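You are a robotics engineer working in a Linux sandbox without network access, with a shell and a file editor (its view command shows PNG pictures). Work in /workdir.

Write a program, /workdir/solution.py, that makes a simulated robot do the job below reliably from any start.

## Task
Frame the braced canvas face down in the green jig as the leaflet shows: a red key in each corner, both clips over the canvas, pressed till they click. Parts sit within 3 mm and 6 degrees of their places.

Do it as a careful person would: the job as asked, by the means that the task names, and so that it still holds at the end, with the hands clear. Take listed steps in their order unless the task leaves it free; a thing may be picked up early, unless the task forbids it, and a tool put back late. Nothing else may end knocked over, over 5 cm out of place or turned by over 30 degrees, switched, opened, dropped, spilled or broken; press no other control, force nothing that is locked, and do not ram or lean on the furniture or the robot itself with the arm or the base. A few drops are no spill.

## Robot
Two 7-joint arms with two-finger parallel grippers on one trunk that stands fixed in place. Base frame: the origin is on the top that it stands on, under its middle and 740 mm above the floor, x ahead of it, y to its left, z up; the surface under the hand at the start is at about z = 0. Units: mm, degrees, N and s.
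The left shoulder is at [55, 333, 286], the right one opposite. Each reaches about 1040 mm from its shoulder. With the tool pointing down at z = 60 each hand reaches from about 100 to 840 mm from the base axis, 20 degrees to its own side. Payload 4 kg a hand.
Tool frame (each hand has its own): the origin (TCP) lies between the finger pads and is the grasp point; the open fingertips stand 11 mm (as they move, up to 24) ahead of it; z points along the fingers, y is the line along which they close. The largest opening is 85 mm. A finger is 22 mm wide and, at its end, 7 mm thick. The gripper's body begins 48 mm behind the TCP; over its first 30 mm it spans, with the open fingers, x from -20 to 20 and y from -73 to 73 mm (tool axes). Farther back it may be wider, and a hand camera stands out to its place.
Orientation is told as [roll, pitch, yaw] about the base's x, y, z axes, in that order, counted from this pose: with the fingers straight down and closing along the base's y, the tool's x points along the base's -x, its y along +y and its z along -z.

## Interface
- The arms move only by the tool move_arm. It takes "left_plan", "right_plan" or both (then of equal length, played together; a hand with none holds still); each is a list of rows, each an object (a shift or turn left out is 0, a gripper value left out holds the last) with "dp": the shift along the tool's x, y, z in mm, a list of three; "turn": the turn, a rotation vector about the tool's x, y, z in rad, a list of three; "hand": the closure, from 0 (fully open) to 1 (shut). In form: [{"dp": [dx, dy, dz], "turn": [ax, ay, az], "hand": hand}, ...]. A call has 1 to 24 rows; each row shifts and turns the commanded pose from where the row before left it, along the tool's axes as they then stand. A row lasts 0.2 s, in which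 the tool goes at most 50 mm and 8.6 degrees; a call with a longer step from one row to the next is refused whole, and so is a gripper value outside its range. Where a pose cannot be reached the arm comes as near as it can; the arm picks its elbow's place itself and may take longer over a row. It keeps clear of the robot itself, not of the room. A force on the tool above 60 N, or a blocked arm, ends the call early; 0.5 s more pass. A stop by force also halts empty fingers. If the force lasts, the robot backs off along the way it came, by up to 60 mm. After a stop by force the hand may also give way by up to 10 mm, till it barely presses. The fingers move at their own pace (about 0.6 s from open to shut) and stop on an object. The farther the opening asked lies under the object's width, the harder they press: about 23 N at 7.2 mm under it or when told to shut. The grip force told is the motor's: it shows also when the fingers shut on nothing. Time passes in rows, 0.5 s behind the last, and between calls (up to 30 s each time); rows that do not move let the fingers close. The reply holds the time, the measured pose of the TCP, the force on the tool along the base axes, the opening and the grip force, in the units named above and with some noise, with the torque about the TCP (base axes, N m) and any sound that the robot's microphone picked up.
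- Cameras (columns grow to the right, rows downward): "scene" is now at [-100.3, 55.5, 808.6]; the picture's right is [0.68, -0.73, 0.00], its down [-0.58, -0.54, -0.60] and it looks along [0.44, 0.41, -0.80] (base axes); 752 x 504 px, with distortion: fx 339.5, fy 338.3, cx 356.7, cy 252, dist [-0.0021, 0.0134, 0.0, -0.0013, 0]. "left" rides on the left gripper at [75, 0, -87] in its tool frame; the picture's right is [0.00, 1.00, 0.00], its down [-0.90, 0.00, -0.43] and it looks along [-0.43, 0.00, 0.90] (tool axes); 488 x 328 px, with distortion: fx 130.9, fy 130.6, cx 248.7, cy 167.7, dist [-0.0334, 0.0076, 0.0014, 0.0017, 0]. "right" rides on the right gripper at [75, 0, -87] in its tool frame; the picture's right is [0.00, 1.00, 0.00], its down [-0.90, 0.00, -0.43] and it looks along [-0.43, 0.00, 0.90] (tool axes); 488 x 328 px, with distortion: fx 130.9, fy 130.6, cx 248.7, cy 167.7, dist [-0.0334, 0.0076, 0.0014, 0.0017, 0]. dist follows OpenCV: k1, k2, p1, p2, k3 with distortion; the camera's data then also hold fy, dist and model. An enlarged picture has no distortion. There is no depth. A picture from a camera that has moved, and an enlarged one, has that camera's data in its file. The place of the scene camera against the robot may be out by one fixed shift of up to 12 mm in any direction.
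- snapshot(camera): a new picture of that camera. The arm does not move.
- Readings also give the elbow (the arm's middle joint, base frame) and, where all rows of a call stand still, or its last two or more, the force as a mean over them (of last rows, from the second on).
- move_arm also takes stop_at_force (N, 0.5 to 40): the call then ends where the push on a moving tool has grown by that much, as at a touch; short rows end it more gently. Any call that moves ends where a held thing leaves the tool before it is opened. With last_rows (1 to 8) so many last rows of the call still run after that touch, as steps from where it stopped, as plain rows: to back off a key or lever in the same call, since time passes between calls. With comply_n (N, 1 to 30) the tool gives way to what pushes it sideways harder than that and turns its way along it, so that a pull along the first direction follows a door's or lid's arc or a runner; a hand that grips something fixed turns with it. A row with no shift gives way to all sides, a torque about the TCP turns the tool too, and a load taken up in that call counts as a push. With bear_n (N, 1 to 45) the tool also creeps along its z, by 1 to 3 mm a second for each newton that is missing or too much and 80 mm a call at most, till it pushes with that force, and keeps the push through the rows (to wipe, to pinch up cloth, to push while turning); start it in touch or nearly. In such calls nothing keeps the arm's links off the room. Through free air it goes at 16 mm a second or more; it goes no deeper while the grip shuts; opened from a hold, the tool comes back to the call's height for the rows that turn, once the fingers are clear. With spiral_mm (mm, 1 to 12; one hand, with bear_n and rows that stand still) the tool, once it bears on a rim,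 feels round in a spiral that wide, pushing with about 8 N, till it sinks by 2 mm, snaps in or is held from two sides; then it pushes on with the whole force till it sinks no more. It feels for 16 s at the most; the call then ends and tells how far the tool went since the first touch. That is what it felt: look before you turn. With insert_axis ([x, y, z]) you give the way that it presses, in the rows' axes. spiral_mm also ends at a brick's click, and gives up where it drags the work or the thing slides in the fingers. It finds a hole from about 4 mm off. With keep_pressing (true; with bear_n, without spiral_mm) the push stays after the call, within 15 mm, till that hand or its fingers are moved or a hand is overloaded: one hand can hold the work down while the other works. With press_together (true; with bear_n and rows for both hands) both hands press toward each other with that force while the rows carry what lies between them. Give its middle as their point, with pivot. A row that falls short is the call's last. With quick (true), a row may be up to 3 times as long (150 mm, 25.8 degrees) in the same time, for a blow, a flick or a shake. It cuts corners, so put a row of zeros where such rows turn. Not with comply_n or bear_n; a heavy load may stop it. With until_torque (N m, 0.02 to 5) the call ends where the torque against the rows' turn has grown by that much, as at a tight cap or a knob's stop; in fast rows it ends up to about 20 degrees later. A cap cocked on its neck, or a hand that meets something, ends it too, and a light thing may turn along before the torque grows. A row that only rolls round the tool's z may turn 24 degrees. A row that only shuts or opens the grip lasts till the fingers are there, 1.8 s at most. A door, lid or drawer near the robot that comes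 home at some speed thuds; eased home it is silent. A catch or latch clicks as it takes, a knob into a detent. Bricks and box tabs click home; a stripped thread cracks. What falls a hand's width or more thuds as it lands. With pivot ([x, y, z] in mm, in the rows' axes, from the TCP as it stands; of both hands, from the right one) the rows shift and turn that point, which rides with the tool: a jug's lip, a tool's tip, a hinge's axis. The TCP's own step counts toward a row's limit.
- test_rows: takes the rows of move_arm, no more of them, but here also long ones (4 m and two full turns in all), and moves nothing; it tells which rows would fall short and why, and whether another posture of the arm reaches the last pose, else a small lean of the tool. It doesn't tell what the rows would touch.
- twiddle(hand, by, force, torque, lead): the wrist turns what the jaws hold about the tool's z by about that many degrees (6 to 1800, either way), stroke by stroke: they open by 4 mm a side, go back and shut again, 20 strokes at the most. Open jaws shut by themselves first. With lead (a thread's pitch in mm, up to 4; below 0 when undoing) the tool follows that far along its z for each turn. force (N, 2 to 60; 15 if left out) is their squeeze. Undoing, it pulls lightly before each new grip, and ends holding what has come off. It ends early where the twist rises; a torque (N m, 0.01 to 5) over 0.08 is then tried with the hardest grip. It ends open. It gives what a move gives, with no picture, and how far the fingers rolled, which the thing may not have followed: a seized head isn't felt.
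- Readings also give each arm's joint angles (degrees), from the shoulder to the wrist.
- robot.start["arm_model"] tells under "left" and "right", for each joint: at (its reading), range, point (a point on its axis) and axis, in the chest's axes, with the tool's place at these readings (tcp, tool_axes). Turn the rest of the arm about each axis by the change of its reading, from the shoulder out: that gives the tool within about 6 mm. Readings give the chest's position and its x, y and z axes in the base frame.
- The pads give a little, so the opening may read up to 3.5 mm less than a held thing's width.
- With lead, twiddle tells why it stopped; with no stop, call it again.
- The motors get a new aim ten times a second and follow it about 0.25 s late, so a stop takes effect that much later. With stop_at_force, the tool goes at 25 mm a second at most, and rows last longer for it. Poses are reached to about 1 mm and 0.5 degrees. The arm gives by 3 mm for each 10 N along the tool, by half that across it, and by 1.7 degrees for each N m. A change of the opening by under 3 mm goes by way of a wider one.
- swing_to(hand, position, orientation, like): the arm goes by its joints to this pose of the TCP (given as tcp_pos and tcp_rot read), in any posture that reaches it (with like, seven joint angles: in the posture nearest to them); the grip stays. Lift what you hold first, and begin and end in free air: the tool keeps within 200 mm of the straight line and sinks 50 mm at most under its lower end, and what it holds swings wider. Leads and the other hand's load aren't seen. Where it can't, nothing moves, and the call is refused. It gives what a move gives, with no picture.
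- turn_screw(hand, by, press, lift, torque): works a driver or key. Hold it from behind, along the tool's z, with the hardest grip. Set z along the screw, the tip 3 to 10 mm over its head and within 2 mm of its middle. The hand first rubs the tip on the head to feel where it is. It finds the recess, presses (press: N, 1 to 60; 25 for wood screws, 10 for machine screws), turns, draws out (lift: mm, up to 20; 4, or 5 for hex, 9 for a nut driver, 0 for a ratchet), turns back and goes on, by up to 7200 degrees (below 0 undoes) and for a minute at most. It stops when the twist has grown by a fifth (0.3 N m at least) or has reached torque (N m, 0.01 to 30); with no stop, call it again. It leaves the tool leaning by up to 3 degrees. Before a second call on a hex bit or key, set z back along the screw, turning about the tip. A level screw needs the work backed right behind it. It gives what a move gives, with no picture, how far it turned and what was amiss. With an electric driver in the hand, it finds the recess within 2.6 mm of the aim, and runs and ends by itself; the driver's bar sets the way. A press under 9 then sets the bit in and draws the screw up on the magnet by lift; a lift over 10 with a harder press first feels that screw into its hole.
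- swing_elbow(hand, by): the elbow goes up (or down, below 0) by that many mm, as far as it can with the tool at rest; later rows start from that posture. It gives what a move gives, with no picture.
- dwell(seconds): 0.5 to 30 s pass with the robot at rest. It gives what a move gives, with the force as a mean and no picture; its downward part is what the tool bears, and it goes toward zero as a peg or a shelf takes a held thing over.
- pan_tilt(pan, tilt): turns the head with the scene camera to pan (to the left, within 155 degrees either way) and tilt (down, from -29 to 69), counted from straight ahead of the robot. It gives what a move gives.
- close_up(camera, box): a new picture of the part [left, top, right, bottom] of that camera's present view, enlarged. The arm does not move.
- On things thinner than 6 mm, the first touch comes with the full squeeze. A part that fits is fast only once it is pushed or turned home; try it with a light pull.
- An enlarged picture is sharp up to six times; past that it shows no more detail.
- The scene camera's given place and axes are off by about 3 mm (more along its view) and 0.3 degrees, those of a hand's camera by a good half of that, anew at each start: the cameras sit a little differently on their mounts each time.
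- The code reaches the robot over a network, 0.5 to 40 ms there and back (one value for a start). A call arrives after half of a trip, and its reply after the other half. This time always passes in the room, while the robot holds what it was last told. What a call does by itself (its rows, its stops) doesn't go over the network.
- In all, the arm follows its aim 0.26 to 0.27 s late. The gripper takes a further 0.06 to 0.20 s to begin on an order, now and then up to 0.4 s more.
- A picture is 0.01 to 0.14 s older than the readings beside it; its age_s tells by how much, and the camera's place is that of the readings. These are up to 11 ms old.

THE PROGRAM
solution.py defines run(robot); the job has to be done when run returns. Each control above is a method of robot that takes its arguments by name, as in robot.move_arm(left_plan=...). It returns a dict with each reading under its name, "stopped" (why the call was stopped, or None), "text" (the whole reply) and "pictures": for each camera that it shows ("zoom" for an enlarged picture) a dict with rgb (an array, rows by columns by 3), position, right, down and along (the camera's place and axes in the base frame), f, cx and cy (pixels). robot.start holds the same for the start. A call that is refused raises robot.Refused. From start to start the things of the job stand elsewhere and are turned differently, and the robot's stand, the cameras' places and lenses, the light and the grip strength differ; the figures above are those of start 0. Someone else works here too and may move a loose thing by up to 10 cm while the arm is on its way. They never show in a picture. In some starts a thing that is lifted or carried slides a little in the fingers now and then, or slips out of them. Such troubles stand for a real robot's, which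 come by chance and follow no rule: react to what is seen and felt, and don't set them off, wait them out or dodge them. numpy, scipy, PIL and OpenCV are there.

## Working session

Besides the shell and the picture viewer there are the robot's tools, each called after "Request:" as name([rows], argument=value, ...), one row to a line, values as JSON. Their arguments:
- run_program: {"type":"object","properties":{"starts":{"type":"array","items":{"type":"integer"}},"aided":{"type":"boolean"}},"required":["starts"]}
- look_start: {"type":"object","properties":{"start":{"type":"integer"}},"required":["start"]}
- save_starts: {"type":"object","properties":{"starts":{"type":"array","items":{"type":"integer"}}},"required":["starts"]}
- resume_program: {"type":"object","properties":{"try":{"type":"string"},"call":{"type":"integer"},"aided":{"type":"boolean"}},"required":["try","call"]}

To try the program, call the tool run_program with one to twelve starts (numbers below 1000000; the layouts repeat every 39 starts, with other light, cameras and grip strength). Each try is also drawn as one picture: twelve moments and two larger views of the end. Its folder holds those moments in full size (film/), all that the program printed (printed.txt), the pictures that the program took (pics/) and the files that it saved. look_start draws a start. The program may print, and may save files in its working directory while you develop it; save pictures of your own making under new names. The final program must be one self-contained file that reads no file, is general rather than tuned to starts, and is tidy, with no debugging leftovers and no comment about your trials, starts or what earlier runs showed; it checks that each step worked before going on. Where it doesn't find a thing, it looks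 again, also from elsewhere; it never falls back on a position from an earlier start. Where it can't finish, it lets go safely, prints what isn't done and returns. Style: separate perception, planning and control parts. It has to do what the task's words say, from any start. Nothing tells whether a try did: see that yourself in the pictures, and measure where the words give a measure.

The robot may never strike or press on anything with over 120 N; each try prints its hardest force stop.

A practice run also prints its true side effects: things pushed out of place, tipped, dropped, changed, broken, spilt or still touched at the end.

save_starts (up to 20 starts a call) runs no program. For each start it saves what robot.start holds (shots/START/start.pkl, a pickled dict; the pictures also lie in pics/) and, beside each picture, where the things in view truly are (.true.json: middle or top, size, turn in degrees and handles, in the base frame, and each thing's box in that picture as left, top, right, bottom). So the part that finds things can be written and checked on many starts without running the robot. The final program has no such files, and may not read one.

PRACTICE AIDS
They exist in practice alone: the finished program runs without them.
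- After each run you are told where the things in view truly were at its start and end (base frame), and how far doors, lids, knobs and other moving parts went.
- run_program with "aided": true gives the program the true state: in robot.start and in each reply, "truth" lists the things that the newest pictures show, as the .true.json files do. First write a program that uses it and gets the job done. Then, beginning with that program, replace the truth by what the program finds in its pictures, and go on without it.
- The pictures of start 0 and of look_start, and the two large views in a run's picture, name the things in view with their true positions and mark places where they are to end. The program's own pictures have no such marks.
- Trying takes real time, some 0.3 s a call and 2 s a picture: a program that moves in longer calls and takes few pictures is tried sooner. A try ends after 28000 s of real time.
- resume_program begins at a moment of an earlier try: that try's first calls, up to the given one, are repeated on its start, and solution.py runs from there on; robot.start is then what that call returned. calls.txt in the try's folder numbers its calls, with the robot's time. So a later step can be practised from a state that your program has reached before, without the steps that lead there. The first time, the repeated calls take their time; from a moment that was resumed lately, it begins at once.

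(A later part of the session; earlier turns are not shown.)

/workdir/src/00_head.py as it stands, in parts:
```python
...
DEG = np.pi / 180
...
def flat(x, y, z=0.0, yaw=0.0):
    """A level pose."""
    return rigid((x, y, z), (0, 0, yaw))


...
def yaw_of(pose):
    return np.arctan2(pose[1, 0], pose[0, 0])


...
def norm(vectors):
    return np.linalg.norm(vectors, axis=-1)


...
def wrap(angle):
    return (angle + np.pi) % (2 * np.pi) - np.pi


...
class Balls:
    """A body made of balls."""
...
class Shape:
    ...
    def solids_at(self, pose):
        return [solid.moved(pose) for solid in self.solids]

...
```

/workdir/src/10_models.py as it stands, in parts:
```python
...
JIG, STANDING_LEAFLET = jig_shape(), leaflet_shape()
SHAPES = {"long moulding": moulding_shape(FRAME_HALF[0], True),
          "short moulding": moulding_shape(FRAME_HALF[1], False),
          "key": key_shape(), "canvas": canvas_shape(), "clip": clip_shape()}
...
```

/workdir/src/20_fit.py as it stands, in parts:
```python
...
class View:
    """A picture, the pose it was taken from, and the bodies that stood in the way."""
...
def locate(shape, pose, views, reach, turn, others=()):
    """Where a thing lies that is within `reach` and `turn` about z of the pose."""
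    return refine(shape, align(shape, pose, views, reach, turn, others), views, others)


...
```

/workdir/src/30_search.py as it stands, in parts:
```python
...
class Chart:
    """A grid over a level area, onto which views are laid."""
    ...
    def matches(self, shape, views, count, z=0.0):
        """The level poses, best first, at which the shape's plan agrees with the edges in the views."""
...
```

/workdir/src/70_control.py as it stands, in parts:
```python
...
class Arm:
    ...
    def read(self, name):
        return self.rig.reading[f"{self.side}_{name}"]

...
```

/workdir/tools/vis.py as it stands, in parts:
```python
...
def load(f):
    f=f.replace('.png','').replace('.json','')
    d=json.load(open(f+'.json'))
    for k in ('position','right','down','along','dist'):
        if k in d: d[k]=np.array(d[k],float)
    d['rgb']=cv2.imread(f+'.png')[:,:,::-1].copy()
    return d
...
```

```bash
cd /workdir; cat src/20_fit.py src/30_search.py src/35_world.py
```

```text
# ======================================================================================
# Perception, part 1: pictures, and fitting a thing's edges to them
# ======================================================================================

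ALL_MOVES = np.eye(6)                   # twists: shifts along and turns about x, y, z
LEVEL_MOVES = ALL_MOVES[[0, 1, 5]]      # those of a thing that lies on a surface


def camera_pose(picture):
    """The pose whose columns are the picture's right, down and along."""
    axes = np.column_stack([picture["right"], picture["down"], picture["along"]])
    return rigid(picture["position"], Rotation.from_matrix(axes).as_rotvec())


class View:
    """A picture, the pose it was taken from, and the bodies that stood in the way."""

    def __init__(self, picture, pose, occluders=()):
        self.rgb = np.asarray(picture["rgb"])
        self.size = np.array(self.rgb.shape[1::-1])
        self.focal = np.array([picture["f"], picture.get("fy", picture["f"])])
        self.centre = np.array([picture["cx"], picture["cy"]]) - 0.5
        self.pose = pose
        self.occluders = list(occluders)
        self._images = {}

    @property
    def eye(self):
        return place_of(self.pose)

    def project(self, points):
        """Pixels of the points; far outside the picture for those behind the camera."""
        local = (np.asarray(points, float) - self.eye) @ self.pose[:3, :3]
        depth = local[..., 2:]
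        return np.where(depth > 5, local[..., :2] / np.maximum(depth, 5), 9.0).clip(-9, 9) * self.focal + self.centre

    def contains(self, pixels, border=0):
        return np.all((pixels >= border) & (pixels <= self.size - 1 - border), -1)

    def unhidden(self, points, others=(), among=None):
        seen = np.ones(len(points), bool) if among is None else among
        for body in itertools.chain(self.occluders, others):
            if not seen.any():
                break
            seen[seen] = ~body.hides(points[seen], self.eye)
        return seen

    def sees(self, points, border=0, others=()):
        return self.unhidden(points, others, self.contains(self.project(points), border))

    def pixels_per_mm(self, points):
        return self.focal[0] / np.maximum((points - self.eye) @ self.pose[:3, 2], 20)

    def colours(self, points):
        return sample(self.rgb.astype(np.float32), self.project(points))

    def cue(self, name):
        if name not in self._images:
            self._images[name] = colour_cue(self.rgb, name)
        return self._images[name]

    def edge_field(self, name, blur):
        key = name, round(blur, 1)
        if key not in self._images:
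            self._images[key] = edge_field(self.cue(name), key[1])
        return self._images[key]


def sample(image, pixels):
    """Bilinear values of an image at an array of (column, row)."""
    grid = np.asarray(pixels, np.float32).reshape(len(pixels), -1, 2)
    values = cv2.remap(image, grid[..., 0], grid[..., 1], cv2.INTER_LINEAR, borderMode=cv2.BORDER_REPLICATE)
    return values.reshape(pixels.shape[:-1] + (-1,))


def colour_cue(rgb, name):
    """Channels, free of the overall brightness, in which a kind of edge stands out."""
    image = cv2.GaussianBlur(rgb.astype(np.float32), (0, 0), 0.6)
    r, g, b = np.moveaxis(image, -1, 0)
    grey = (r + g + b) / 3
    level = cv2.GaussianBlur(grey, (0, 0), 6) + 12
    if name == "red":
        channels = [np.maximum(r - 1.25 * g - 4, 0) / level]
    elif name == "green":
        channels = [2.5 * (g - r) / level]
    elif name == "dark":
        channels = [np.log(grey + 8), 3 * cv2.GaussianBlur(np.log((b + 8) / (r + 8)), (0, 0), 1)]
    else:
        channels = [grey / level, 0.7 * (r - b) / level]
    return np.stack(channels, -1)


def edge_field(cue, blur, valid=np.s_[:]):
    """At each pixel, the direction across an edge (doubled angle) times its strength from 0 to 1."""
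    gx, gy = (cv2.Sobel(cue, cv2.CV_32F, *order, scale=1 / 8).reshape(cue.shape) for order in ((1, 0), (0, 1)))
    tensor = np.stack([(gx * gx - gy * gy).sum(-1), 2 * (gx * gy).sum(-1), (gx * gx + gy * gy).sum(-1)], -1)
    tensor = cv2.GaussianBlur(tensor, (0, 0), 0.8)
    energy = tensor[..., 2]
    grain = max(6 * float(np.median(energy[valid].ravel()[::7])), 0.012 ** 2)
    scale = energy + grain + 0.5 * cv2.GaussianBlur(energy, (0, 0), 4)
    return cv2.GaussianBlur(tensor[..., :2] / scale[..., None], (0, 0), blur) * float(np.sqrt(1 + blur * blur / 2))


class EdgePoints:
    """Points along those edges of a shape that one view shows."""

    def __init__(self, shape, pose, view, others=(), spacing=6.0):
        a, b, normal_a, normal_b = np.moveaxis(shape.edges, 1, 0)
        to_eye = apply(inverse(pose), view.eye) - (a + b) / 2
        front_a, front_b = (normal_a * to_eye).sum(1) > 0, (normal_b * to_eye).sum(1) > 0
        shown = (front_a != front_b) | (shape.sharp & front_a & front_b)
        a, b = a[shown], b[shown]
        pixels = norm(b - a) * view.focal[0] / norm(to_eye[shown])
        counts = np.clip(np.round(pixels / spacing), 1, 150).astype(int)
        edge = np.repeat(np.arange(len(a)), counts)
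        share = (np.arange(len(edge)) - (np.cumsum(counts) - counts)[edge] + 0.5) / counts[edge]
        points = apply(pose, a[edge] + share[:, None] * (b - a)[edge])
        along = view.project(points + 0.1 * unit(b - a)[edge] @ pose[:3, :3].T) - view.project(points)
        own = [solid.grown(-0.15) for solid in shape.solids_at(pose)]
        keep = view.sees(points, 4, itertools.chain(own, others))
        keep &= norm(along) > 0.03 * view.pixels_per_mm(points)
        self.view, self.points = view, points[keep]
        self.pixels = view.project(self.points)
        self.along = unit(along[keep])
        self.across = self.along[:, ::-1] * [-1, 1]

    def __len__(self):
        return len(self.points)

    def flow(self, twists, pivot):
        """Pixel motion (point, twist, 2) for each unit twist about the pivot."""
        step = 1e-3 * (twists[:, :3] + np.cross(twists[:, 3:], self.points[:, None] - pivot))
        return (self.view.project(self.points[:, None] + step) - self.pixels[:, None]) * 1e3

    def rates(self, twists, pivot):
        """The part of that motion which goes across the edges."""
        return np.einsum("ntk,nk->nt", self.flow(twists, pivot), self.across)

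    def match(self, cue, reach):
        """Offset across each edge, in pixels, to the best step near it, and how clear that is."""
        offsets = np.arange(-reach - 2, reach + 2.01, 0.5)
        lines = self.pixels[:, None] + offsets[:, None] * self.across[:, None]
        profile = sum(sample(self.view.cue(cue), lines + t * self.along[:, None]) for t in range(-2, 3)) / 5
        energy = (np.gradient(profile, 0.5, axis=1) ** 2).sum(-1)
        strength = np.sqrt(ndimage.gaussian_filter1d(energy, 2.0 if cue == "dark" else 1.0, axis=1))
        is_peak = strength >= ndimage.maximum_filter1d(strength, 3, axis=1)
        is_peak[:, :2] = is_peak[:, -2:] = False
        best = np.argmax(strength * is_peak * np.exp(-0.5 * (offsets / reach) ** 2), 1).clip(1, len(offsets) - 2)
        rows = np.arange(len(best))
        before, peak, after = (strength[rows, best + i] for i in (-1, 0, 1))
        offset = offsets[best] + 0.25 * (before - after) / np.minimum(before - 2 * peak + after, -1e-9)
        clarity = is_peak[rows, best] * peak ** 2 / (peak ** 2 + 0.015 ** 2)
        return np.where(clarity > 0, offset, 0), clarity

    def doubled_angle(self):
        nx, ny = self.across.T
        return np.c_[nx * nx - ny * ny, 2 * nx * ny]


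def edges_in(views, shape, pose, others=()):
    return [sight for sight in (EdgePoints(shape, pose, view, others) for view in views) if len(sight)]


@dataclass
class Fit:
    pose: np.ndarray
    score: float        # the share of the edges in sight that were found where the model has them
    count: int          # how many edge points were in sight


def twisted(pose, twist, pivot):
    return rigid(pivot + twist[:3], twist[3:]) @ shifted(pose, -pivot)


def in_axes(frame, twists):
    """Twists given in the axes of a frame, in base axes."""
    return (twists.reshape(-1, 3) @ frame[:3, :3].T).reshape(-1, 6)


def vote(shape, pose, views, reach, turns, others=(), steps=8, twists=LEVEL_MOVES):
    """The pose whose edges the views bear out best, over a grid of two shifts and the turns."""
    step = reach / steps
    axis = np.arange(-steps, steps + 1) * step
    shifts = np.stack(np.meshgrid(axis, axis), -1).reshape(-1, 2).astype(np.float32)
    best = (-np.inf, pose)
    for turn in turns:
        turned = twisted(pose, turn * twists[2], place_of(pose))
        total, count = np.zeros(len(shifts)), 8
        for view in views:
            blur = float(np.clip(0.5 * step * view.pixels_per_mm(place_of(pose)), 1, 12))
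            found = EdgePoints(shape, turned, view, others, spacing=max(5, 2 * blur))
            if len(found):
                moved = found.pixels[:, None] + shifts @ found.flow(twists[:2], place_of(pose))
                values = sample(view.edge_field(shape.cue, blur), moved) * view.contains(moved)[..., None]
                total += np.einsum("nsk,nk->s", values, found.doubled_angle())
                count += len(found)
        i = np.argmax(total - 1e-6 * norm(shifts))
        if total[i] / count - 1e-6 * abs(turn) > best[0]:
            best = (total[i] / count - 1e-6 * abs(turn), shifted(turned, shifts[i] @ twists[:2, :3]))
    return best[1]


def robust_step(rates, offset, clarity, width, slack, moved):
    """The step that best explains the edges' offsets; `slack` is how far each unknown may be out."""
    step = np.zeros(len(slack))
    for _ in range(5):
        weight = clarity / (1 + ((offset - rates @ step) / (0.4 * width)) ** 2) ** 2 / 4
        normal = rates.T @ (weight[:, None] * rates) + np.diag(1 / slack ** 2)
        step = np.linalg.solve(normal, rates.T @ (weight * offset) - moved / slack ** 2)
    return step, float(np.mean(clarity * (np.abs(offset - rates @ step) < 1.3)))


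def refine(shape, pose, views, others=(), twists=LEVEL_MOVES, slack=(5.0, 5.0, 0.1), reach=6.0):
    """Moves the pose by the twists till its edges lie on those in the views."""
    pivot, moved = place_of(pose), np.zeros(len(twists))
    for width in (reach, 0.6 * reach, max(0.35 * reach, 2.0), 2.0, 2.0):
        sights = edges_in(views, shape, pose, others)
        if not sights:
            return Fit(pose, 0.0, 0)
        offset, clarity = np.hstack([sight.match(shape.cue, width) for sight in sights])
        rates = np.vstack([sight.rates(twists, pivot) for sight in sights])
        step, score = robust_step(rates, offset, clarity, width, np.array(slack), moved)
        moved += step
        pose = twisted(pose, step @ twists, pivot)
    return Fit(pose, score, len(offset))


def align(shape, pose, views, reach, turn, others=(), twists=LEVEL_MOVES):
    """Votes from coarse to fine within `reach` and `turn` of the pose."""
    scale = max(view.pixels_per_mm(place_of(pose)) for view in views)
    while True:
        step = max(reach / 8, 1.5 / scale)
        count = int(np.ceil(turn * shape.radius / (2 * step)))
        pose = vote(shape, pose, views, reach, np.linspace(-turn, turn, 2 * count + 1), others,
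                    max(1, round(reach / step)), twists)
        if step * scale < 3.5:
            return pose
        reach, turn = 2.5 * step, min(turn, 4 * step / shape.radius)


def locate(shape, pose, views, reach, turn, others=()):
    """Where a thing lies that is within `reach` and `turn` about z of the pose."""
    return refine(shape, align(shape, pose, views, reach, turn, others), views, others)


def fit_mount(shape, pose, views, others=()):
    """How a hand camera sits on its mount, from its views of a level thing at several turns of the hand.

    Gives the correction of the camera's pose, which the views have then taken on, and the thing's fit.
    """
    slack = np.r_[8, 8, 0.1, np.full(3, 2.0), np.full(3, 0.4 * DEG)]
    correction, moved = np.eye(4), np.zeros(9)
    for width in (14, 10, 7, 5, 3, 2, 2, 2):
        sights = edges_in(views, shape, pose, others)
        if not sights:
            return np.eye(4), Fit(pose, 0.0, 0)
        offset, clarity = np.hstack([sight.match(shape.cue, width) for sight in sights])
        rates = np.vstack([np.c_[sight.rates(LEVEL_MOVES, place_of(pose)),
                                 -sight.rates(in_axes(sight.view.pose, ALL_MOVES), sight.view.eye)]
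                           for sight in sights])
        step, score = robust_step(rates, offset, clarity, width, slack, moved)
        moved += step
        pose = twisted(pose, step[:3] @ LEVEL_MOVES, place_of(pose))
        change = rigid(step[3:6], step[6:])
        correction = correction @ change
        for view in views:
            view.pose = view.pose @ change
    return correction, Fit(pose, score, len(offset))


# ======================================================================================
# Perception, part 2: searching the table from above
# ======================================================================================

class Chart:
    """A grid over a level area, onto which views are laid."""

    def __init__(self, frame, low, high, cell):
        self.frame, self.cell = frame @ flat(*low), cell
        self.size = np.ceil(np.subtract(high, low) / cell).astype(int)

    def points(self, cells, z):
        return apply(self.frame, at_height(np.asarray(cells) * self.cell, z))

    def laid(self, view, image, z):
        """The image of a view as seen from above at height z, and how much each cell of it counts."""
        to_camera = inverse(view.pose) @ self.frame @ flat(0, 0, z) @ np.diag([self.cell, self.cell, 1, 1])
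        lens = np.array([(view.focal[0], 0, view.centre[0]), (0, view.focal[1], view.centre[1]), (0, 0, 1)])
        coarse = np.maximum(self.size // 6, 2)
        axes = [(np.arange(n) + 0.5) * size / n - 0.5 for n, size in zip(coarse, self.size)]
        points = self.points(np.stack(np.meshgrid(*axes), -1).reshape(-1, 2), z)
        seen = view.sees(points, border=3)
        if not seen.any():
            return None, None
        detail = self.cell * view.focal[0] / norm(points - view.eye)
        blur = 0.4 * np.median(detail[seen])
        image = cv2.warpPerspective(cv2.GaussianBlur(image, (0, 0), blur), lens @ to_camera[:3, [0, 1, 3]],
                                    tuple(self.size), flags=cv2.INTER_LINEAR | cv2.WARP_INVERSE_MAP,
                                    borderMode=cv2.BORDER_REPLICATE)
        weight = (seen * np.minimum(detail, 1) ** 2).reshape(coarse[::-1]).astype(np.float32)
        return image.reshape(*self.size[::-1], -1), cv2.resize(weight, tuple(self.size))

    def edges(self, views, cue, z, blur):
        """The edge field of all views together, as complex numbers."""
        total, weights = np.zeros((*self.size[::-1], 2), np.float32), np.float32(1e-3)
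        for view in views:
            image, weight = self.laid(view, view.cue(cue), z)
            if image is not None:
                x, y, w, h = cv2.boundingRect((weight > 0).astype(np.uint8))
                part = np.s_[y:y + h, x:x + w]
                total[part] += weight[part][..., None] * edge_field(image[part], blur, weight[part] > 0)
                weights = weights + weight
        return (total[..., 0] + 1j * total[..., 1]) / weights

    def matches(self, shape, views, count, z=0.0):
        """The level poses, best first, at which the shape's plan agrees with the edges in the views."""
        radius = max(norm(outline).max() for outline, _ in shape.plan)
        padded = [fft.next_fast_len(int(n + radius / self.cell)) for n in self.size[::-1]]
        layers = {}
        for outline, height in shape.plan:
            layers.setdefault(height, []).append(along_outline(outline, self.cell))
        layers = [(fft.fft2(self.edges(views, shape.cue, z + height, 1.2), padded), *np.hstack(parts))
                  for height, parts in layers.items()]
        total = sum(len(places) for _, places, _ in layers)
        best, best_yaw = np.full(padded, -1, np.float32), np.zeros(padded, np.float32)
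        for yaw in np.linspace(0, shape.period, int(shape.period * radius / self.cell / 3.5), endpoint=False):
            spectrum = 0
            for edges, places, directions in layers:
                cells, stencil = places * np.exp(1j * yaw) / self.cell, np.zeros(padded, np.complex64)
                np.add.at(stencil, (np.round(cells.imag).astype(int), np.round(cells.real).astype(int)),
                          -(directions * np.exp(1j * yaw)) ** 2)
                spectrum = spectrum + edges * fft.fft2(stencil).conj()
            score = fft.ifft2(spectrum).real / total
            best_yaw[score > best] = yaw
            best = np.maximum(best, score)
        best = best[:self.size[1], :self.size[0]].copy()
        found = []
        for _ in range(count):
            row, column = np.unravel_index(np.argmax(best), best.shape)
            pose = self.frame @ flat(column * self.cell, row * self.cell, z, best_yaw[row, column])
            found.append((float(best[row, column]), pose))
            cv2.circle(best, (int(column), int(row)), int(16 / self.cell), -1, -1)
        return found


def along_outline(outline, spacing):
    """Places and directions along a closed outline, as complex numbers."""
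    ring = np.r_[outline, outline[:1]] @ [1, 1j]
    run = np.r_[0, np.cumsum(np.abs(np.diff(ring)))]
    at = np.arange(spacing / 2, run[-1], spacing)
    sides = np.diff(ring)[np.searchsorted(run, at) - 1]
    return np.array([np.interp(at, run, ring), sides / np.abs(sides)])


# ======================================================================================
# Perception, part 3: what is known of the table
# ======================================================================================

TABLE_RIGHT = 640.0     # how far to the right of the jig its parts are sought
TALL_THINGS = 290.0     # the height kept clear of, further right than the parts lie


@dataclass(eq=False)
class Part:
    kind: str
    pose: np.ndarray
    rough: bool = True      # not yet measured from near by
    place: int = None       # which of its kind's places it has been fitted to

    @property
    def shape(self):
        return SHAPES[self.kind]

    def solids(self):
        return self.shape.solids_at(self.pose)


class World:
    """The jig's frame has x to the right and y toward the leaflet; the walls are square to it."""

    def __init__(self):
        self.jig = self.leaflet = None
        self.left = self.front = self.back = None
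        self.right = TABLE_RIGHT
        self.parts = []

    def loose(self, kind):
        return [part for part in self.parts if part.kind == kind and part.place is None]

    def fitted(self, *kinds):
        return [part for part in self.parts if part.kind in kinds and part.place is not None]

    def missing(self, kind):
        return len(PLACES[kind]) - len(self.loose(kind)) - len(self.fitted(kind))

    def open_places(self, kind):
        return sorted(set(range(len(PLACES[kind]))) - {part.place for part in self.fitted(kind)})

    def nominal(self, kind, place):
        return self.jig @ PLACES[kind][place]

    def carriers(self, kind, place):
        """The mouldings that a part rests on in its place."""
        point = place_of(self.nominal(kind, place))
        mouldings = self.fitted("long moulding", "short moulding")
        return sorted(mouldings, key=lambda part: part.solids()[0].distance(point))[:CARRIERS.get(kind, 0)]

    def seat(self, kind, place):
        """A place, moved along with the mouldings that it is on."""
        pose = self.nominal(kind, place)
        moves = [inverse(pose) @ part.pose @ inverse(self.nominal(part.kind, part.place)) @ pose
                 for part in self.carriers(kind, place)] or [np.eye(4)]
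        x, y, yaw = np.mean([(move[0, 3], move[1, 3], yaw_of(move)) for move in moves], 0)
        return pose @ flat(x, y, 0, yaw)

    def things(self, without=None, near=None, within=np.inf):
        """The solids of the jig and the parts; with `near`, of those about that point."""
        bodies = [(JIG, self.jig)] + [(part.shape, part.pose) for part in self.parts if part is not without]
        solids = [solid for shape, pose in bodies for solid in shape.solids_at(pose)]
        return [solid for solid in solids if near is None or solid.distance(near) < within]

    def leaflet_solids(self):
        return [] if self.leaflet is None else STANDING_LEAFLET.solids_at(self.leaflet)

    def furniture(self):
        """The walls, the leaflet, and whatever stands beyond the parts on the right."""
        def box(x0, x1, y0, y1, height):
            return Solid(prism(rectangle(x0, x1, y0, y1), -100, height)).moved(self.jig)
        return self.leaflet_solids() + [box(-3000, self.left, -3000, 3000, 3000), box(-3000, 3000, self.back, 3000, 3000),
                                        box(self.right, 3000, self.front, self.back, TALL_THINGS)]

    def table_chart(self, cell):
        return Chart(self.jig, (self.left, self.front), (TABLE_RIGHT, self.back), cell)
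```

```bash
cd /workdir; cat src/50_kinematics.py src/70_control.py; cat tools/dev.py
```

```text
# ======================================================================================
# Planning, part 1: the arms' kinematics and bodies
# ======================================================================================

TOOL_DOWN = np.diag([-1.0, 1.0, -1.0, 1.0])     # fingers straight down, closing along y
TURN_WEIGHT = 300.0                             # mm that count as much as one radian

# Balls that cover an arm: the joint whose frame carries it (7 is the tool), its place, its radius.
ARM_BALLS = np.array(
    [(1, 0, y, z, 50) for y, z in ((-40, 0), (40, 0), (-28, 70), (28, 70))] + [(1, 0, 0, 140, 56)]
    + [(2, 0, 0, z, 52) for z in (0, 70)] + [(2, 0, y, 140, 48) for y in (-22, 22)]
    + [(3, 0, y, 0, 50) for y in (-32, 32)]
    + [(3, 0, 0, 70, 58), (3, 0, 0, 140, 46), (4, 0, 0, 0, 42), (4, 0, 0, 55, 46)]
    + [(5, 0, y, 0, 42) for y in (-22, 22)] + [(5, 0, 0, 55, 48), (6, 0, 0, 0, 42)]
    + [(7, 0, 0, -160, 46), (7, 55, 0, -155, 36), (7, 0, 0, -110, 46), (7, 72, 0, -100, 32)]
    + [(7, 0, y, -62, 36) for y in (-38, 0, 38)], float)
FOREARM, WRIST, HAND = 11, 15, 19       # where these begin among the balls

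# What carries the head: a drum, a plate and a pole; and all that with the head itself.
STAND = Balls.joined([Balls.along((0, 0, 10), (0, 0, 50), 54), Balls.along((18, 0, 95), (-110, 0, 95), 42),
                      Balls.along((0, 0, 100), (-130, 0, 660), 24)])
MAST = Balls.joined([STAND, Balls([(-145, 0, 780)], 110)])


def tool_pose(position, roll_pitch_yaw):
    """The pose that a reading of the robot tells."""
    return rigid(position, Rotation.from_euler("xyz", roll_pitch_yaw, degrees=True).as_rotvec()) @ TOOL_DOWN


def roll_pitch_yaw(pose):
    return Rotation.from_matrix((pose @ TOOL_DOWN)[:3, :3]).as_euler("xyz", degrees=True).tolist()


def spins(axis, angles):
    """A stack of rotations about y (axis 1) or z (axis 2)."""
    i, j = (2, 0) if axis == 1 else (0, 1)
    turns = np.zeros((len(angles), 3, 3))
    turns[:, axis, axis] = 1
    turns[:, i, i] = turns[:, j, j] = np.cos(angles)
    turns[:, j, i] = np.sin(angles)
    turns[:, i, j] = -turns[:, j, i]
    return turns


class Chain:
    """One arm. With all joints at zero it stands upright, its axes along z and y in turn."""

    def __init__(self, model, chest):
        pose, points, axes = rigid(chest), [], []
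        for axis, point, reading in zip(unit(np.array(model["axis"])), np.array(model["point"]), model["at"]):
            points.append(apply(pose, point))
            axes.append(pose[:3, :3] @ axis)
            pose = pose @ rigid(point, -reading * DEG * axis) @ rigid(-point)
        self.points = np.vstack(points + [apply(pose, model["tcp"])])
        self.signs = np.round(np.sum(axes, 1))
        self.tool_axes = np.round(pose[:3, :3] @ np.transpose(model["tool_axes"]))
        self.low, self.high = np.transpose(model["range"]) * DEG
        self.shoulder = np.r_[self.points[0, :2], self.points[1, 2]]
        self.upper, self.fore, self.hand = np.diff(self.points[[1, 3, 5, 7], 2])

    def frames(self, postures):
        """The poses of the seven joints and of the tool, for each posture."""
        postures = np.atleast_2d(postures) * self.signs
        frames = np.tile(np.eye(4), (len(postures), 8, 1, 1))
        turn, place = np.eye(3), self.points[0]
        for j in range(7):
            turn = turn @ spins(2 - j % 2, postures[:, j])
            frames[:, j, :3, :3], frames[:, j, :3, 3] = turn, place
            place = place + turn @ (self.points[j + 1] - self.points[j])
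        frames[:, 7, :3, :3], frames[:, 7, :3, 3] = turn @ self.tool_axes, place
        return frames

    def tools(self, postures):
        return self.frames(postures)[:, 7]

    def settle(self, postures, poses, rounds=4):
        """The nearest postures that give the tool poses, and how far each one misses."""
        for last in range(rounds, -1, -1):
            frames = self.frames(postures)
            tools = frames[:, 7]
            turn = Rotation.from_matrix(poses[..., :3, :3] @ tools[:, :3, :3].transpose(0, 2, 1))
            miss = np.c_[poses[..., :3, 3] - tools[:, :3, 3], TURN_WEIGHT * turn.as_rotvec()]
            if not last:
                return postures, norm(miss)
            axes = np.stack([frames[:, j, :3, 2 - j % 2] * self.signs[j] for j in range(7)], 1)
            levers = tools[:, None, :3, 3] - frames[:, :7, :3, 3]
            rates = np.concatenate([np.cross(axes, levers), TURN_WEIGHT * axes], 2)
            gain = np.linalg.solve(rates.transpose(0, 2, 1) @ rates + 4 * np.eye(6), miss[..., None])
            postures = postures + (rates @ gain)[..., 0].clip(-0.4, 0.4)

    def within_range(self, postures, margin=2 * DEG):
        return np.all((postures > self.low + margin) & (postures < self.high - margin), -1)

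    def postures(self, pose, rolls=np.arange(-90, 91, 15) * DEG):
        """Postures that give the tool pose, for several rolls of the upper arm and both wrists."""
        wrist = place_of(pose) - self.hand * pose[:3, 2] - self.shoulder
        cosine = (wrist @ wrist - self.upper ** 2 - self.fore ** 2) / (2 * self.upper * self.fore)
        if not np.cos(self.high[3]) < cosine < 0.995:
            return np.zeros((0, 7))
        out = self.fore * np.sqrt(1 - cosine ** 2)
        rolls = rolls[np.abs(out * np.sin(rolls)) < 0.95 * norm(wrist[:2])]
        aside = out * np.sin(rolls)
        ahead = np.sqrt(wrist[:2] @ wrist[:2] - aside ** 2)
        arm = [np.arctan2(wrist[1], wrist[0]) - np.arctan2(aside, ahead),
               np.arctan2(ahead, wrist[2]) - np.arctan2(out * np.cos(rolls), self.upper + self.fore * cosine),
               rolls, np.full(len(rolls), np.arccos(cosine))]
        forearm = spins(2, arm[0]) @ spins(1, arm[1]) @ spins(2, arm[2]) @ spins(1, arm[3])
        rest = forearm.transpose(0, 2, 1) @ pose[:3, :3] @ self.tool_axes.T
        guesses = np.vstack([np.column_stack(arm + [np.arctan2(flip * rest[:, 1, 2], flip * rest[:, 0, 2]),
                                                    flip * np.arccos(rest[:, 2, 2].clip(-1, 1)),
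                                                    np.arctan2(flip * rest[:, 2, 1], -flip * rest[:, 2, 0])])
                             for flip in (1, -1)])
        postures, miss = self.settle(guesses * self.signs, pose, 3)
        postures = wrap(postures)
        return postures[(miss < 1) & self.within_range(postures)]

    def balls(self, postures, in_tool=np.zeros((0, 4))):
        """Centres (posture, ball, 3) and radii of the arm's balls and of further ones that the tool carries."""
        table = np.vstack([ARM_BALLS, np.c_[np.full(len(in_tool), 7), in_tool]])
        frames = self.frames(postures)[:, table[:, 0].astype(int)]
        return np.einsum("nbij,bj->nbi", frames[..., :3, :3], table[:, 1:4]) + frames[..., :3, 3], table[:, 4]

    def column(self):
        """The part of the arm that stays in place."""
        return Balls.along(self.shoulder * [1, 1, 0], self.shoulder - [0, 0, 40], 50)


def finger_balls(opening):
    inner = opening / 2
    return np.array([(0, s * y, z, radius) for s in (-1, 1) for y, z, radius in
                     ((inner + 12, -25, 25), (inner + 6, fingertip(opening) - 13, 14))])


# ======================================================================================
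# Control: the arms and the cameras
# ======================================================================================

ROWS_PER_CALL = 24
ROW_TURN = 7 * DEG


class Blocked(Trouble):
    """The arm met something that it should not have."""


class Rig:
    """The robot, with its latest readings."""

    def __init__(self, robot):
        self.robot = robot
        self.reading = robot.start
        self.arms = [Arm(self, side) for side in ("left", "right")]

    def call(self, control, **arguments):
        try:
            reply = getattr(self.robot, control)(**arguments)
        except self.robot.Refused as refusal:
            raise Trouble(f"{control} was refused: {refusal}") from None
        if "left_tcp_pos" in reply:
            self.reading = reply
        return reply

    def other(self, arm):
        return self.arms[arm is self.arms[0]]


class Arm:
    """Moves one arm, and keeps track of the pose that it was last told to hold."""

    def __init__(self, rig, side):
        self.rig, self.side = rig, side
        self.chain = Chain(rig.reading["arm_model"][side], rig.reading["chest position"])
        self.aim = self.pose
        self.heard_click = False

    def read(self, name):
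        return self.rig.reading[f"{self.side}_{name}"]

    @property
    def pose(self):
        return tool_pose(self.read("tcp_pos"), self.read("tcp_rot"))

    @property
    def posture(self):
        return np.array(self.read("joint angles")) * DEG

    @property
    def opening(self):
        return float(np.clip(self.read("grip_width"), 0, FULL_OPENING))

    def body(self, with_hand=True):
        centres, radii = self.chain.balls(self.posture, finger_balls(self.opening))
        end = None if with_hand else HAND
        return Balls.joined([Balls(centres[0, :end], radii[:end]), self.chain.column()])

    def swing(self, posture, pose=None):
        """Goes by the joints, which also ends more exactly than rows do."""
        pose = self.chain.tools(posture)[0] if pose is None else pose
        reply = self.rig.call("swing_to", hand=self.side, position=place_of(pose).tolist(),
                              orientation=roll_pitch_yaw(pose), like=(posture / DEG).tolist())
        self.aim = self.pose if reply["stopped"] else pose
        if reply["stopped"]:
            raise Blocked(reply["stopped"])

    def follow(self, route):
        for posture in route:
            self.swing(posture)

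    def trim(self, pose):
        """Goes the last few millimetres to a pose as exactly as the arm can."""
        for _ in range(2):
            self.swing(self.chain.settle(self.posture[None], pose)[0][0], pose)
            distance, angle = gap_between(self.pose, pose)
            if distance < 0.6 and angle < 0.3 * DEG:
                break

    def play(self, rows, **options):
        reply = self.rig.call("move_arm", **{f"{self.side}_plan": rows}, **options)
        self.heard_click |= bool(re.search(r"heard:.*(snap|click)", reply["text"]))
        return reply["stopped"]

    def line(self, pose, step=20.0, touch=None, rest=1):
        """Goes straight to the pose, or till it pushes with `touch` newtons; tells whether it touched."""
        start, change = self.aim, inverse(self.aim) @ pose
        shift, turn = place_of(change), turn_of(change)
        count = int(np.ceil(max(norm(shift) / step, norm(turn) / ROW_TURN, 1)))
        rows = [{"dp": (shift @ rigid(turn=turn * i / count)[:3, :3] / count).tolist(), "turn": (turn / count).tolist()}
                for i in range(count)] + [{}] * rest
        options = {"stop_at_force": touch} if touch else {}
        for first in range(0, len(rows), ROWS_PER_CALL):
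            stopped = self.play(rows[first:first + ROWS_PER_CALL], **options)
            if stopped and "as much as was asked" in stopped:
                share = apply(inverse(start), place_of(self.pose)) @ shift / max(shift @ shift, 1e-6)
                self.aim = start @ rigid(share * shift, np.clip(share, 0, 1) * turn)
                return True
            if stopped:
                self.aim = self.pose
                raise Blocked(stopped)
        self.aim = pose
        return False

    def rise(self, by, step=15.0):
        self.line(shifted(self.aim, by * UP), step)

    def open_to(self, width):
        if abs(self.opening - width) > 1.5:
            self.play([{"hand": float(np.clip(1 - width / FULL_OPENING, 0, 1))}])

    def grip(self):
        self.play([{"hand": 1.0}, {}])
        return self.opening


class Camera:
    """Takes enlarged pictures, which have no distortion."""

    def __init__(self, rig, name):
        self.rig, self.name = rig, name
        self.lens = rig.robot.start["pictures"][name]

    def outlook(self, occluders):
        """What the camera would show now, without taking a picture."""
        return View(self.lens, self.pose(), occluders)

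    def zoom(self, centre, times, occluders):
        size = np.array(np.shape(self.lens["rgb"])[1::-1])
        half = (size - 0.02) / (2 * np.clip(times, 1, 6))
        centre = np.clip(centre, half + 0.005, size - half - 0.005)
        reply = self.rig.call("close_up", camera=self.name, box=np.r_[centre - half, centre + half].tolist())
        picture = reply["pictures"]["zoom"]
        return View(picture, self.corrected(camera_pose(picture)), occluders)


class HeadCamera(Camera):
    PAN_AXIS = np.array([-160.0, 0.0])

    def __init__(self, rig):
        super().__init__(rig, "scene")
        self.told = camera_pose(self.lens)
        self.correction = np.eye(4)

    def pose(self):
        return self.correction @ self.told

    def corrected(self, told):
        self.told = told
        return self.pose()

    def robot_in_view(self):
        return [Balls.joined([arm.body() for arm in self.rig.arms] + [STAND])]

    def turn(self, pan, tilt):
        """Turns the head; the next picture tells where the camera then is."""
        self.rig.call("pan_tilt", pan=float(np.clip(pan, -150, 150)), tilt=float(np.clip(tilt, 20, 68.5)))

    def face(self, point):
        x, y = point[:2] - self.PAN_AXIS
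        self.turn(np.arctan2(y, x) / DEG, np.arctan2(self.told[2, 3] - point[2], np.hypot(x, y) - 70) / DEG)


class HandCamera(Camera):
    MOUNT = camera_pose({"position": (75, 0, -87), "right": (0, 1, 0),
                         "down": (-0.9024, 0, -0.431), "along": (-0.431, 0, 0.9024)})

    def __init__(self, rig, arm):
        super().__init__(rig, arm.side)
        self.arm = arm
        self.offsets = []               # of the place that pictures tell from the one the readings give
        self.correction = np.eye(4)
        self.calibrated = False

    def pose(self):
        return self.arm.pose @ self.MOUNT @ self.correction

    def corrected(self, told):
        self.offsets.append(place_of(told) - place_of(self.arm.pose @ self.MOUNT))
        return shifted(told, -np.median(self.offsets, 0)) @ self.correction

    def robot_in_view(self):
        gripper = [solid.grown(1.0).moved(self.arm.pose) for solid in gripper_solids(round(self.arm.opening))]
        return gripper + [Balls.joined([self.arm.body(False), self.rig.other(self.arm).body(), MAST])]
import glob, pickle, json, time, sys
for f in sorted(glob.glob('/workdir/src/*.py')):
    exec(compile(open(f).read(), f, 'exec'))
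np.set_printoptions(suppress=True,precision=2,linewidth=200)
def overlay(view, items, sc=2, gain=1.0):
    im=np.clip(view.rgb[:,:,::-1]*gain,0,255).astype(np.uint8)
    im=cv2.resize(im,None,fx=sc,fy=sc,interpolation=cv2.INTER_CUBIC)
    for shape,pose in items:
        e=EdgePoints(shape,pose,view,spacing=5)
        for p in e.pixels: cv2.circle(im,tuple(np.round((p+0.5)*sc-0.5).astype(int).tolist()),0 if sc<2 else 1,(255,255,0),-1)
    return im
def sheet(ims,cols,name='view/a.png'):
    h=max(i.shape[0] for i in ims); w=max(i.shape[1] for i in ims)
    ims=[cv2.copyMakeBorder(i,0,h-i.shape[0],0,w-i.shape[1],cv2.BORDER_CONSTANT) for i in ims]
    while len(ims)%cols: ims.append(ims[0]*0)
    cv2.imwrite('/workdir/'+name,np.vstack([np.hstack(ims[i:i+cols]) for i in range(0,len(ims),cols)]))
def tool_of(e):
    T=np.eye(4); T[:3,:3]=e['R']; T[:3,3]=e['p']; return T
```

```bash
cd /workdir; cat tools/ex2.py; cat /tmp/t6.py; ls /tmp/t*.py; cat shots/0/pics/000_scene.true.json | head -60
```

```text
import pickle
def run(robot):
    rig=Rig(robot); head=HeadCamera(rig); log=[]
    def z(c,t):
        v=head.zoom(c,t,head.robot_in_view()); log.append(dict(rgb=v.rgb,f=v.focal,c=v.centre,pose=v.pose,occ=(v.occluders[0].centres,v.occluders[0].radii))); return v
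    v=z((376,252),1)
    m=Chart(np.eye(4),(-100,-700),(900,900),4).matches(JIG,[v],1)
    J=locate(JIG,m[0][1],[v],10,4*DEG).pose
    if (J[:3,1]@place_of(J))<0: J=J@flat(0,0,0,np.pi)
    for x in (400,0,-400):
        for y in (230,-170):
            P=apply(J,[(x+a,y+b,0) for a in (-200,200) for b in (-200,200)])
            if not head.outlook([]).contains(head.outlook([]).project(P)).all() and y==230:
                head.face(apply(J,(x,0,0))); z((376,252),1)
            o=head.outlook([]); c=P.mean(0)
            z(o.project(c),1.05/o.pixels_per_mm(c))
    pickle.dump(dict(log=log,J=J,start={k:v for k,v in robot.start.items()}),open('tiles.pkl','wb'))
exec(open('/workdir/tools/dev.py').read())
from scipy.signal import find_peaks
JJ=pickle.load(open('/workdir/tools/jigs.pkl','rb')); ims=[]
for k in range(20):
    s=pickle.load(open('shots/%d/start.pkl'%k,'rb'))
    C={a:Chain(s['arm_model'][a],s['chest position']) for a in ('left','right')}
    occ=[]
    for a in C:
        c,r=C[a].balls(np.radians(s[a+'_joint angles']),finger_balls(85)); occ+=[Balls(c[0],r),C[a].column()]
    J=JJ[k]; v=View(s['pictures']['scene'],occluders=[Balls.joined(occ)])
    g=locate(STANDING_LEAFLET,J@flat(0,190),[v],160,20*DEG); v.occluders+=STANDING_LEAFLET.solids_at(g.pose)
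    res=[]
    for name,F,lo,hi in (('left',J@flat(0,0,0,np.pi/2),(-350,300),(400,1000)),('back',J,(-580,250),(800,800)),('front',J@flat(0,0,0,np.pi),(-600,200),(600,700))):
        ch=Chart(F,lo,hi,4); e=ch.edges([v],'any',0,1.0); w=ch.laid(v,v.cue('any'),0)[1]>0
        p=(-e.real*w).sum(1)/(w.sum(1)+20)
        i,_=find_peaks(p,height=0.12); i=i[np.argsort(-p[i])][:3]
        res.append(name+' '+' '.join('%d:%.2f'%(lo[1]+4*j,p[j]) for j in i))
    print(k,' | '.join(res))
    if k in (0,4,7,10,15,17):
        ch=Chart(J,(-900,-500),(900,700),4); im=ch.laid(v,v.rgb.astype(np.float32),0)[0][::-1,:,::-1]; ims.append((255*(im/255)**0.6).astype(np.uint8))
sheet(ims,3)
/tmp/t1.py
/tmp/t2.py
/tmp/t3.py
/tmp/t4.py
/tmp/t5.py
/tmp/t6.py
{"time_s": 0.0, "things": [{"name": "long frame moulding", "centre": [237.0, 597.0, 15.0], "size": [248.0, 41.0, 29.0], "yaw": -11.0, "tilt": 0, "foot_top_z": [0.0, 29.0], "box": [284, 229, 340, 265]}, {"name": "butterfly key", "centre": [481.0, 654.0, 8.0], "size": [22.0, 13.0, 15.0], "yaw": 114.0, "tilt": 0, "foot_top_z": [0.0, 15.0], "box": [341, 194, 348, 200]}, {"name": "short frame moulding", "centre": [171.0, 206.0, 11.0], "size": [197.0, 41.0, 22.0], "yaw": 172.0, "tilt": 0, "foot_top_z": [0.0, 22.0], "box": [351, 318, 412, 373]}, {"name": "butterfly key", "centre": [323.0, 882.0, 8.0], "size": [22.0, 13.0, 15.0], "yaw": -179.0, "tilt": 0, "foot_top_z": [0.0, 15.0]}, {"name": "long frame moulding", "centre": [503.0, 825.0, 15.0], "size": [248.0, 41.0, 29.0], "yaw": -118.0, "tilt": 0, "foot_top_z": [0.0, 29.0], "box": [301, 149, 327, 196]}, {"name": "butterfly key", "centre": [522.0, 615.0, 8.0], "size": [22.0, 13.0, 15.0], "yaw": 102.0, "tilt": 0, "foot_top_z": [0.0, 15.0], "box": [358, 192, 365, 200]}, {"name": "short frame moulding",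 "centre": [312.0, 133.0, 11.0], "size": [197.0, 41.0, 22.0], "yaw": 178.0, "tilt": 0, "foot_top_z": [0.0, 22.0], "box": [415, 297, 466, 352]}, {"name": "butterfly key", "centre": [454.0, 591.0, 8.0], "size": [22.0, 13.0, 15.0], "yaw": -89.0, "tilt": 0, "foot_top_z": [0.0, 15.0], "box": [349, 206, 357, 214]}, {"name": "braced canvas", "centre": [307.0, -17.0, 8.0], "size": [178.0, 127.0, 15.0], "yaw": 165.0, "tilt": 0, "foot_top_z": [0.0, 15.0], "box": [451, 331, 548, 419]}, {"name": "canvas clip", "centre": [339.0, 763.0, 8.0], "size": [16.0, 39.0, 16.0], "yaw": 146.0, "tilt": 0, "foot_top_z": [0.0, 16.0]}, {"name": "canvas clip", "centre": [128.0, 690.0, 8.0], "size": [16.0, 39.0, 16.0], "yaw": 46.0, "tilt": 0, "foot_top_z": [0.0, 16.0], "box": [246, 248, 259, 255]}, {"name": "grooved post", "centre": [264.0, -269.0, 79.0], "size": [16.0, 16.0, 132.0], "yaw": 180.0, "tilt": 0, "foot_top_z": [13.0, 145.0], "box": [605, 464, 658, 486]}, {"name": "square pot rim", "centre": [230.0, -163.0, 9.0], "size": [94.0, 94.0, 18.0], "yaw": -90.0, "tilt": 0, "foot_top_z": [0.0, 18.0], "box": [512, 413, 579, 489]}, {"name": "grooved post", "centre": [206.0, -269.0, 79.0], "size": [16.0, 16.0, 132.0], "yaw": 180.0, "tilt": 0, "foot_top_z": [13.0, 145.0], "box": [593, 495, 648, 515]}, {"name": "grooved post", "centre": [264.0, -327.0, 79.0], "size": [16.0, 16.0, 132.0], "yaw": 180.0, "tilt": 0, "foot_top_z": [13.0, 145.0], "box": [640, 494, 702, 514]}, {"name": "grooved post", "centre": [206.0, -327.0, 79.0], "size": [16.0, 16.0, 132.0], "yaw": 180.0, "tilt": 0, "foot_top_z": [13.0, 145.0]}]}
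```

View /workdir/start0/pics/000_scene.png

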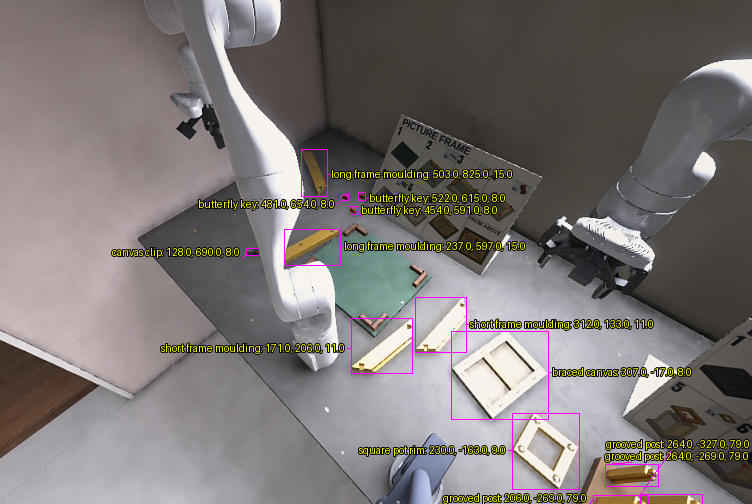

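```bash
cd /workdir; cat >> tools/dev.py <<'EOF'
KIND={'long frame moulding':'long moulding','short frame moulding':'short moulding','butterfly key':'key','braced canvas':'canvas','canvas clip':'clip'}
def truth_pose(t):
    k=KIND[t['name']]; P=flat(t['centre'][0],t['centre'][1],0,t['yaw']*DEG)
    return P@flat(0,{'long moulding':-3.5,'short moulding':-3.5,'clip':-11.5}.get(k,0))
def truths(layout):
    out=[]
    for f in sorted(glob.glob('/workdir/shots/%d/pics/*.true.json'%layout)):
        for t in json.load(open(f))['things']:
            if t['name'] in KIND:
                P=truth_pose(t)
                if not any(k==KIND[t['name']] and norm(P[:3,3]-Q[:3,3])<5 for k,Q in out): out.append((KIND[t['name']],P))
    return out
def tiles(start):
    d=pickle.load(open('/workdir/runs/014_start%d/tiles.pkl'%start,'rb'))
    vs=[View(dict(rgb=e['rgb'],f=e['f'][0],fy=e['f'][1],cx=e['c'][0]+.5,cy=e['c'][1]+.5),e['pose'],[Balls(*e['occ'])]) for e in d['log']]
    return d,vs
EOF
cat > /tmp/t7.py <<'EOF'
exec(open('/workdir/tools/dev.py').read())
for start in range(39,51):
    d,vs=tiles(start); J=d['J']; T=truths(start-39)
    g=locate(STANDING_LEAFLET,J@flat(0,190),[vs[0]],160,20*DEG)
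    for v in vs: v.occluders+=STANDING_LEAFLET.solids_at(g.pose)
    vz=[v for v in vs if v.focal[0]>500]
    print('start',start,len(vs),len(vz),len(T))
    for kind,cell,n in (('long moulding',3,4),('short moulding',3,5),('canvas',3,3),('key',1.5,6),('clip',1.5,6)):
        t0=time.time()
        ch=Chart(J,(-600,-375),(640,450),cell)
        m=ch.matches(SHAPES[kind],vz,n)
        s=[]
        for sc,P in m:
            dd=[(norm(P[:2,3]-Q[:2,3]),k,abs(wrap((yaw_of(P)-yaw_of(Q))*2*np.pi/SHAPES[kind].period))*SHAPES[kind].period/2/np.pi/DEG) for k,Q in T]
            e=min(dd)
            s.append('%.2f%s'%(sc,'(%s %.0f %.0f)'%('OK' if e[1]==kind else e[1][:5],e[0],e[2]) if e[0]<25 else ''))
        print('  ',kind,sum(k==kind for k,_ in T),' '.join(s),'%.1fs'%(time.time()-t0))
EOF
python3 /tmp/t7.py
```

```text
start 39 7 6 11
   long moulding 2 0.72(OK 17 1) 0.66 0.63(OK 4 1) 0.58 0.4s
   short moulding 2 0.67(OK 7 1) 0.65(OK 5 1) 0.64 0.61(long  14 2) 0.61(long  17 2) 0.3s
   canvas 1 0.66(OK 4 2) 0.52(OK 16 2) 0.40(OK 16 2) 0.2s
   key 4 0.44(OK 6 2) 0.40(OK 5 1) 0.38(OK 6 14) 0.24(OK 22 63) 0.23(OK 22 75) 0.23(OK 22 52) 0.4s
   clip 2 0.39 0.37 0.36 0.36 0.36 0.34 1.3s
start 40 7 6 11
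   long moulding 2 0.74(OK 8 0) 0.67(OK 6 2) 0.64(OK 13 0) 0.64(OK 23 0) 0.4s
   short moulding 2 0.69 0.66(long  22 1) 0.65(long  8 1) 0.63(long  23 2) 0.63(long  25 2) 0.2s
   canvas 1 0.22 0.22 0.22 0.2s
   key 4 0.55(OK 5 5) 0.49(OK 5 8) 0.42(OK 8 9) 0.41(OK 6 1) 0.26 0.25 0.3s
   clip 2 0.50(key 20 96) 0.45(OK 8 0) 0.41 0.41(key 22 84) 0.38 0.37 1.6s
start 41 7 6 11
   long moulding 2 0.52 0.51 0.51 0.50 0.4s
   short moulding 2 0.63(OK 8 1) 0.59(OK 9 2) 0.53(OK 24 1) 0.51 0.51(OK 16 1) 0.3s
   canvas 1 0.65(OK 9 2) 0.56(OK 21 2) 0.40(OK 12 2) 0.2s
   key 4 0.35(OK 4 11) 0.32(OK 3 5) 0.28 0.27 0.27 0.27 0.3s
   clip 2 0.47(OK 8 2) 0.39 0.38 0.37(key 14 53) 0.37(key 22 85) 0.37 1.4s
start 42 7 6 10
   long moulding 2 0.70(OK 7 2) 0.66(OK 8 2) 0.61(OK 18 2) 0.60(OK 16 2) 0.4s
   short moulding 2 0.66(OK 5 2) 0.62 0.62 0.61(long  22 3) 0.61(long  24 1) 0.3s
   canvas 1 0.57(OK 5 2) 0.46(OK 19 2) 0.44(OK 20 2) 0.2s
   key 3 0.55(OK 3 3) 0.48(OK 5 1) 0.35 0.34 0.29 0.29 0.3s
   clip 2 0.49(key 20 97) 0.44(OK 7 7) 0.41 0.41 0.40(key 21 89) 0.40 1.6s
start 43 7 6 11
   long moulding 2 0.61(OK 9 3) 0.56(OK 23 2) 0.55(short 20 1) 0.55 0.4s
   short moulding 2 0.70(OK 4 1) 0.65(OK 4 0) 0.58(OK 20 1) 0.57(OK 14 1) 0.57(long  8 0) 0.3s
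   canvas 1 0.70(OK 4 0) 0.52(OK 13 0) 0.41(OK 13 0) 0.2s
   key 4 0.39(OK 5 3) 0.37(OK 5 3) 0.35 0.33(OK 11 8) 0.31 0.31(OK 7 8) 0.3s
   clip 2 0.46 0.46(key 22 97) 0.44(key 25 96) 0.44(OK 5 4) 0.41 0.40 1.7s
start 44 7 6 11
   long moulding 2 0.56 0.54 0.54 0.53 0.3s
   short moulding 2 0.63(OK 8 2) 0.63(OK 7 2) 0.57 0.56 0.53 0.2s
   canvas 1 0.67(OK 11 1) 0.51 0.40(OK 21 1) 0.2s
   key 4 0.35 0.34 0.32 0.29 0.28 0.24 0.3s
   clip 2 0.41 0.38 0.37 0.37 0.37 0.36 1.5s
start 45 7 6 11
   long moulding 2 0.50(short 25 3) 0.50 0.48 0.48 0.3s
   short moulding 2 0.63(OK 7 1) 0.61(OK 8 3) 0.53(OK 22 1) 0.52(OK 15 1) 0.51(OK 18 3) 0.2s
   canvas 1 0.68(OK 4 1) 0.53(OK 18 1) 0.41(OK 13 1) 0.2s
   key 4 0.36(OK 14 2) 0.34(OK 12 9) 0.23 0.22(OK 19 87) 0.22 0.22(OK 14 53) 0.3s
   clip 2 0.49(OK 15 3) 0.40 0.38 0.37 0.37 0.36 1.6s
start 46 7 6 11
   long moulding 2 0.74(OK 11 1) 0.72(OK 10 1) 0.63(OK 13 1) 0.63 0.4s
   short moulding 2 0.67(long  17 0) 0.67 0.66(OK 12 1) 0.65(long  18 3) 0.64(long  13 0) 0.3s
   canvas 1 0.24 0.22 0.22 0.2s
   key 4 0.51(OK 12 1) 0.48(OK 12 4) 0.44(OK 12 12) 0.44(OK 12 7) 0.34 0.30 0.3s
   clip 2 0.50(key 17 93) 0.49(key 13 85) 0.43(OK 11 2) 0.43(OK 12 0) 0.42 0.41(key 15 93) 1.6s
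start 47 7 6 11
   long moulding 2 0.69(OK 3 2) 0.67(OK 1 2) 0.61(OK 19 2) 0.60(OK 18 2) 0.3s
   short moulding 2 0.68(OK 4 2) 0.66(OK 8 1) 0.65 0.65(long  22 2) 0.64 0.2s
   canvas 1 0.23 0.21 0.21 0.2s
   key 4 0.46(OK 3 9) 0.43(OK 4 9) 0.37(OK 4 11) 0.32(OK 3 17) 0.25 0.22 0.2s
   clip 2 0.49(key 16 94) 0.45 0.44(OK 3 1) 0.41 0.40 0.40(key 22 84) 1.4s
start 48 7 6 11
   long moulding 2 0.72(OK 4 0) 0.71(OK 7 1) 0.63(OK 22 1) 0.62(OK 13 1) 0.3s
   short moulding 2 0.65(long  22 1) 0.64 0.63(long  6 1) 0.62(long  25 3) 0.61 0.2s
   canvas 1 0.27 0.27 0.23(OK 8 1) 0.2s
   key 4 0.47(OK 9 9) 0.47(OK 6 7) 0.46(OK 8 7) 0.44(OK 8 7) 0.25 0.22 0.3s
   clip 2 0.50(key 11 94) 0.45(OK 5 3) 0.45 0.41(key 24 89) 0.41 0.40(key 13 98) 1.5s
start 49 7 6 11
   long moulding 2 0.70(OK 2 2) 0.61(OK 15 2) 0.60(OK 19 2) 0.56 0.4s
   short moulding 2 0.69(OK 3 2) 0.67(OK 3 1) 0.64 0.63 0.60(long  7 1) 0.2s
   canvas 1 0.46(OK 4 2) 0.37(OK 13 4) 0.33(OK 20 4) 0.2s
   key 4 0.53(OK 3 6) 0.43(OK 4 0) 0.43(OK 3 13) 0.42(OK 2 4) 0.35 0.35 0.3s
   clip 2 0.48(key 12 84) 0.46(OK 3 3) 0.43(OK 2 2) 0.42(key 15 91) 0.42 0.42 1.6s
start 50 7 6 11
   long moulding 2 0.68(OK 2 0) 0.67(OK 3 0) 0.60(OK 16 0) 0.59(OK 15 0) 0.4s
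   short moulding 2 0.65(OK 3 1) 0.64(OK 4 0) 0.62(long  24 0) 0.61(long  21 0) 0.61 0.2s
   canvas 1 0.38(OK 4 2) 0.32(OK 16 4) 0.29 0.2s
   key 4 0.59(OK 1 2) 0.41(OK 4 0) 0.40(OK 2 7) 0.38(OK 3 11) 0.22 0.21 0.3s
   clip 2 0.44(OK 4 1) 0.43 0.40 0.38 0.37 0.36 1.1s
```

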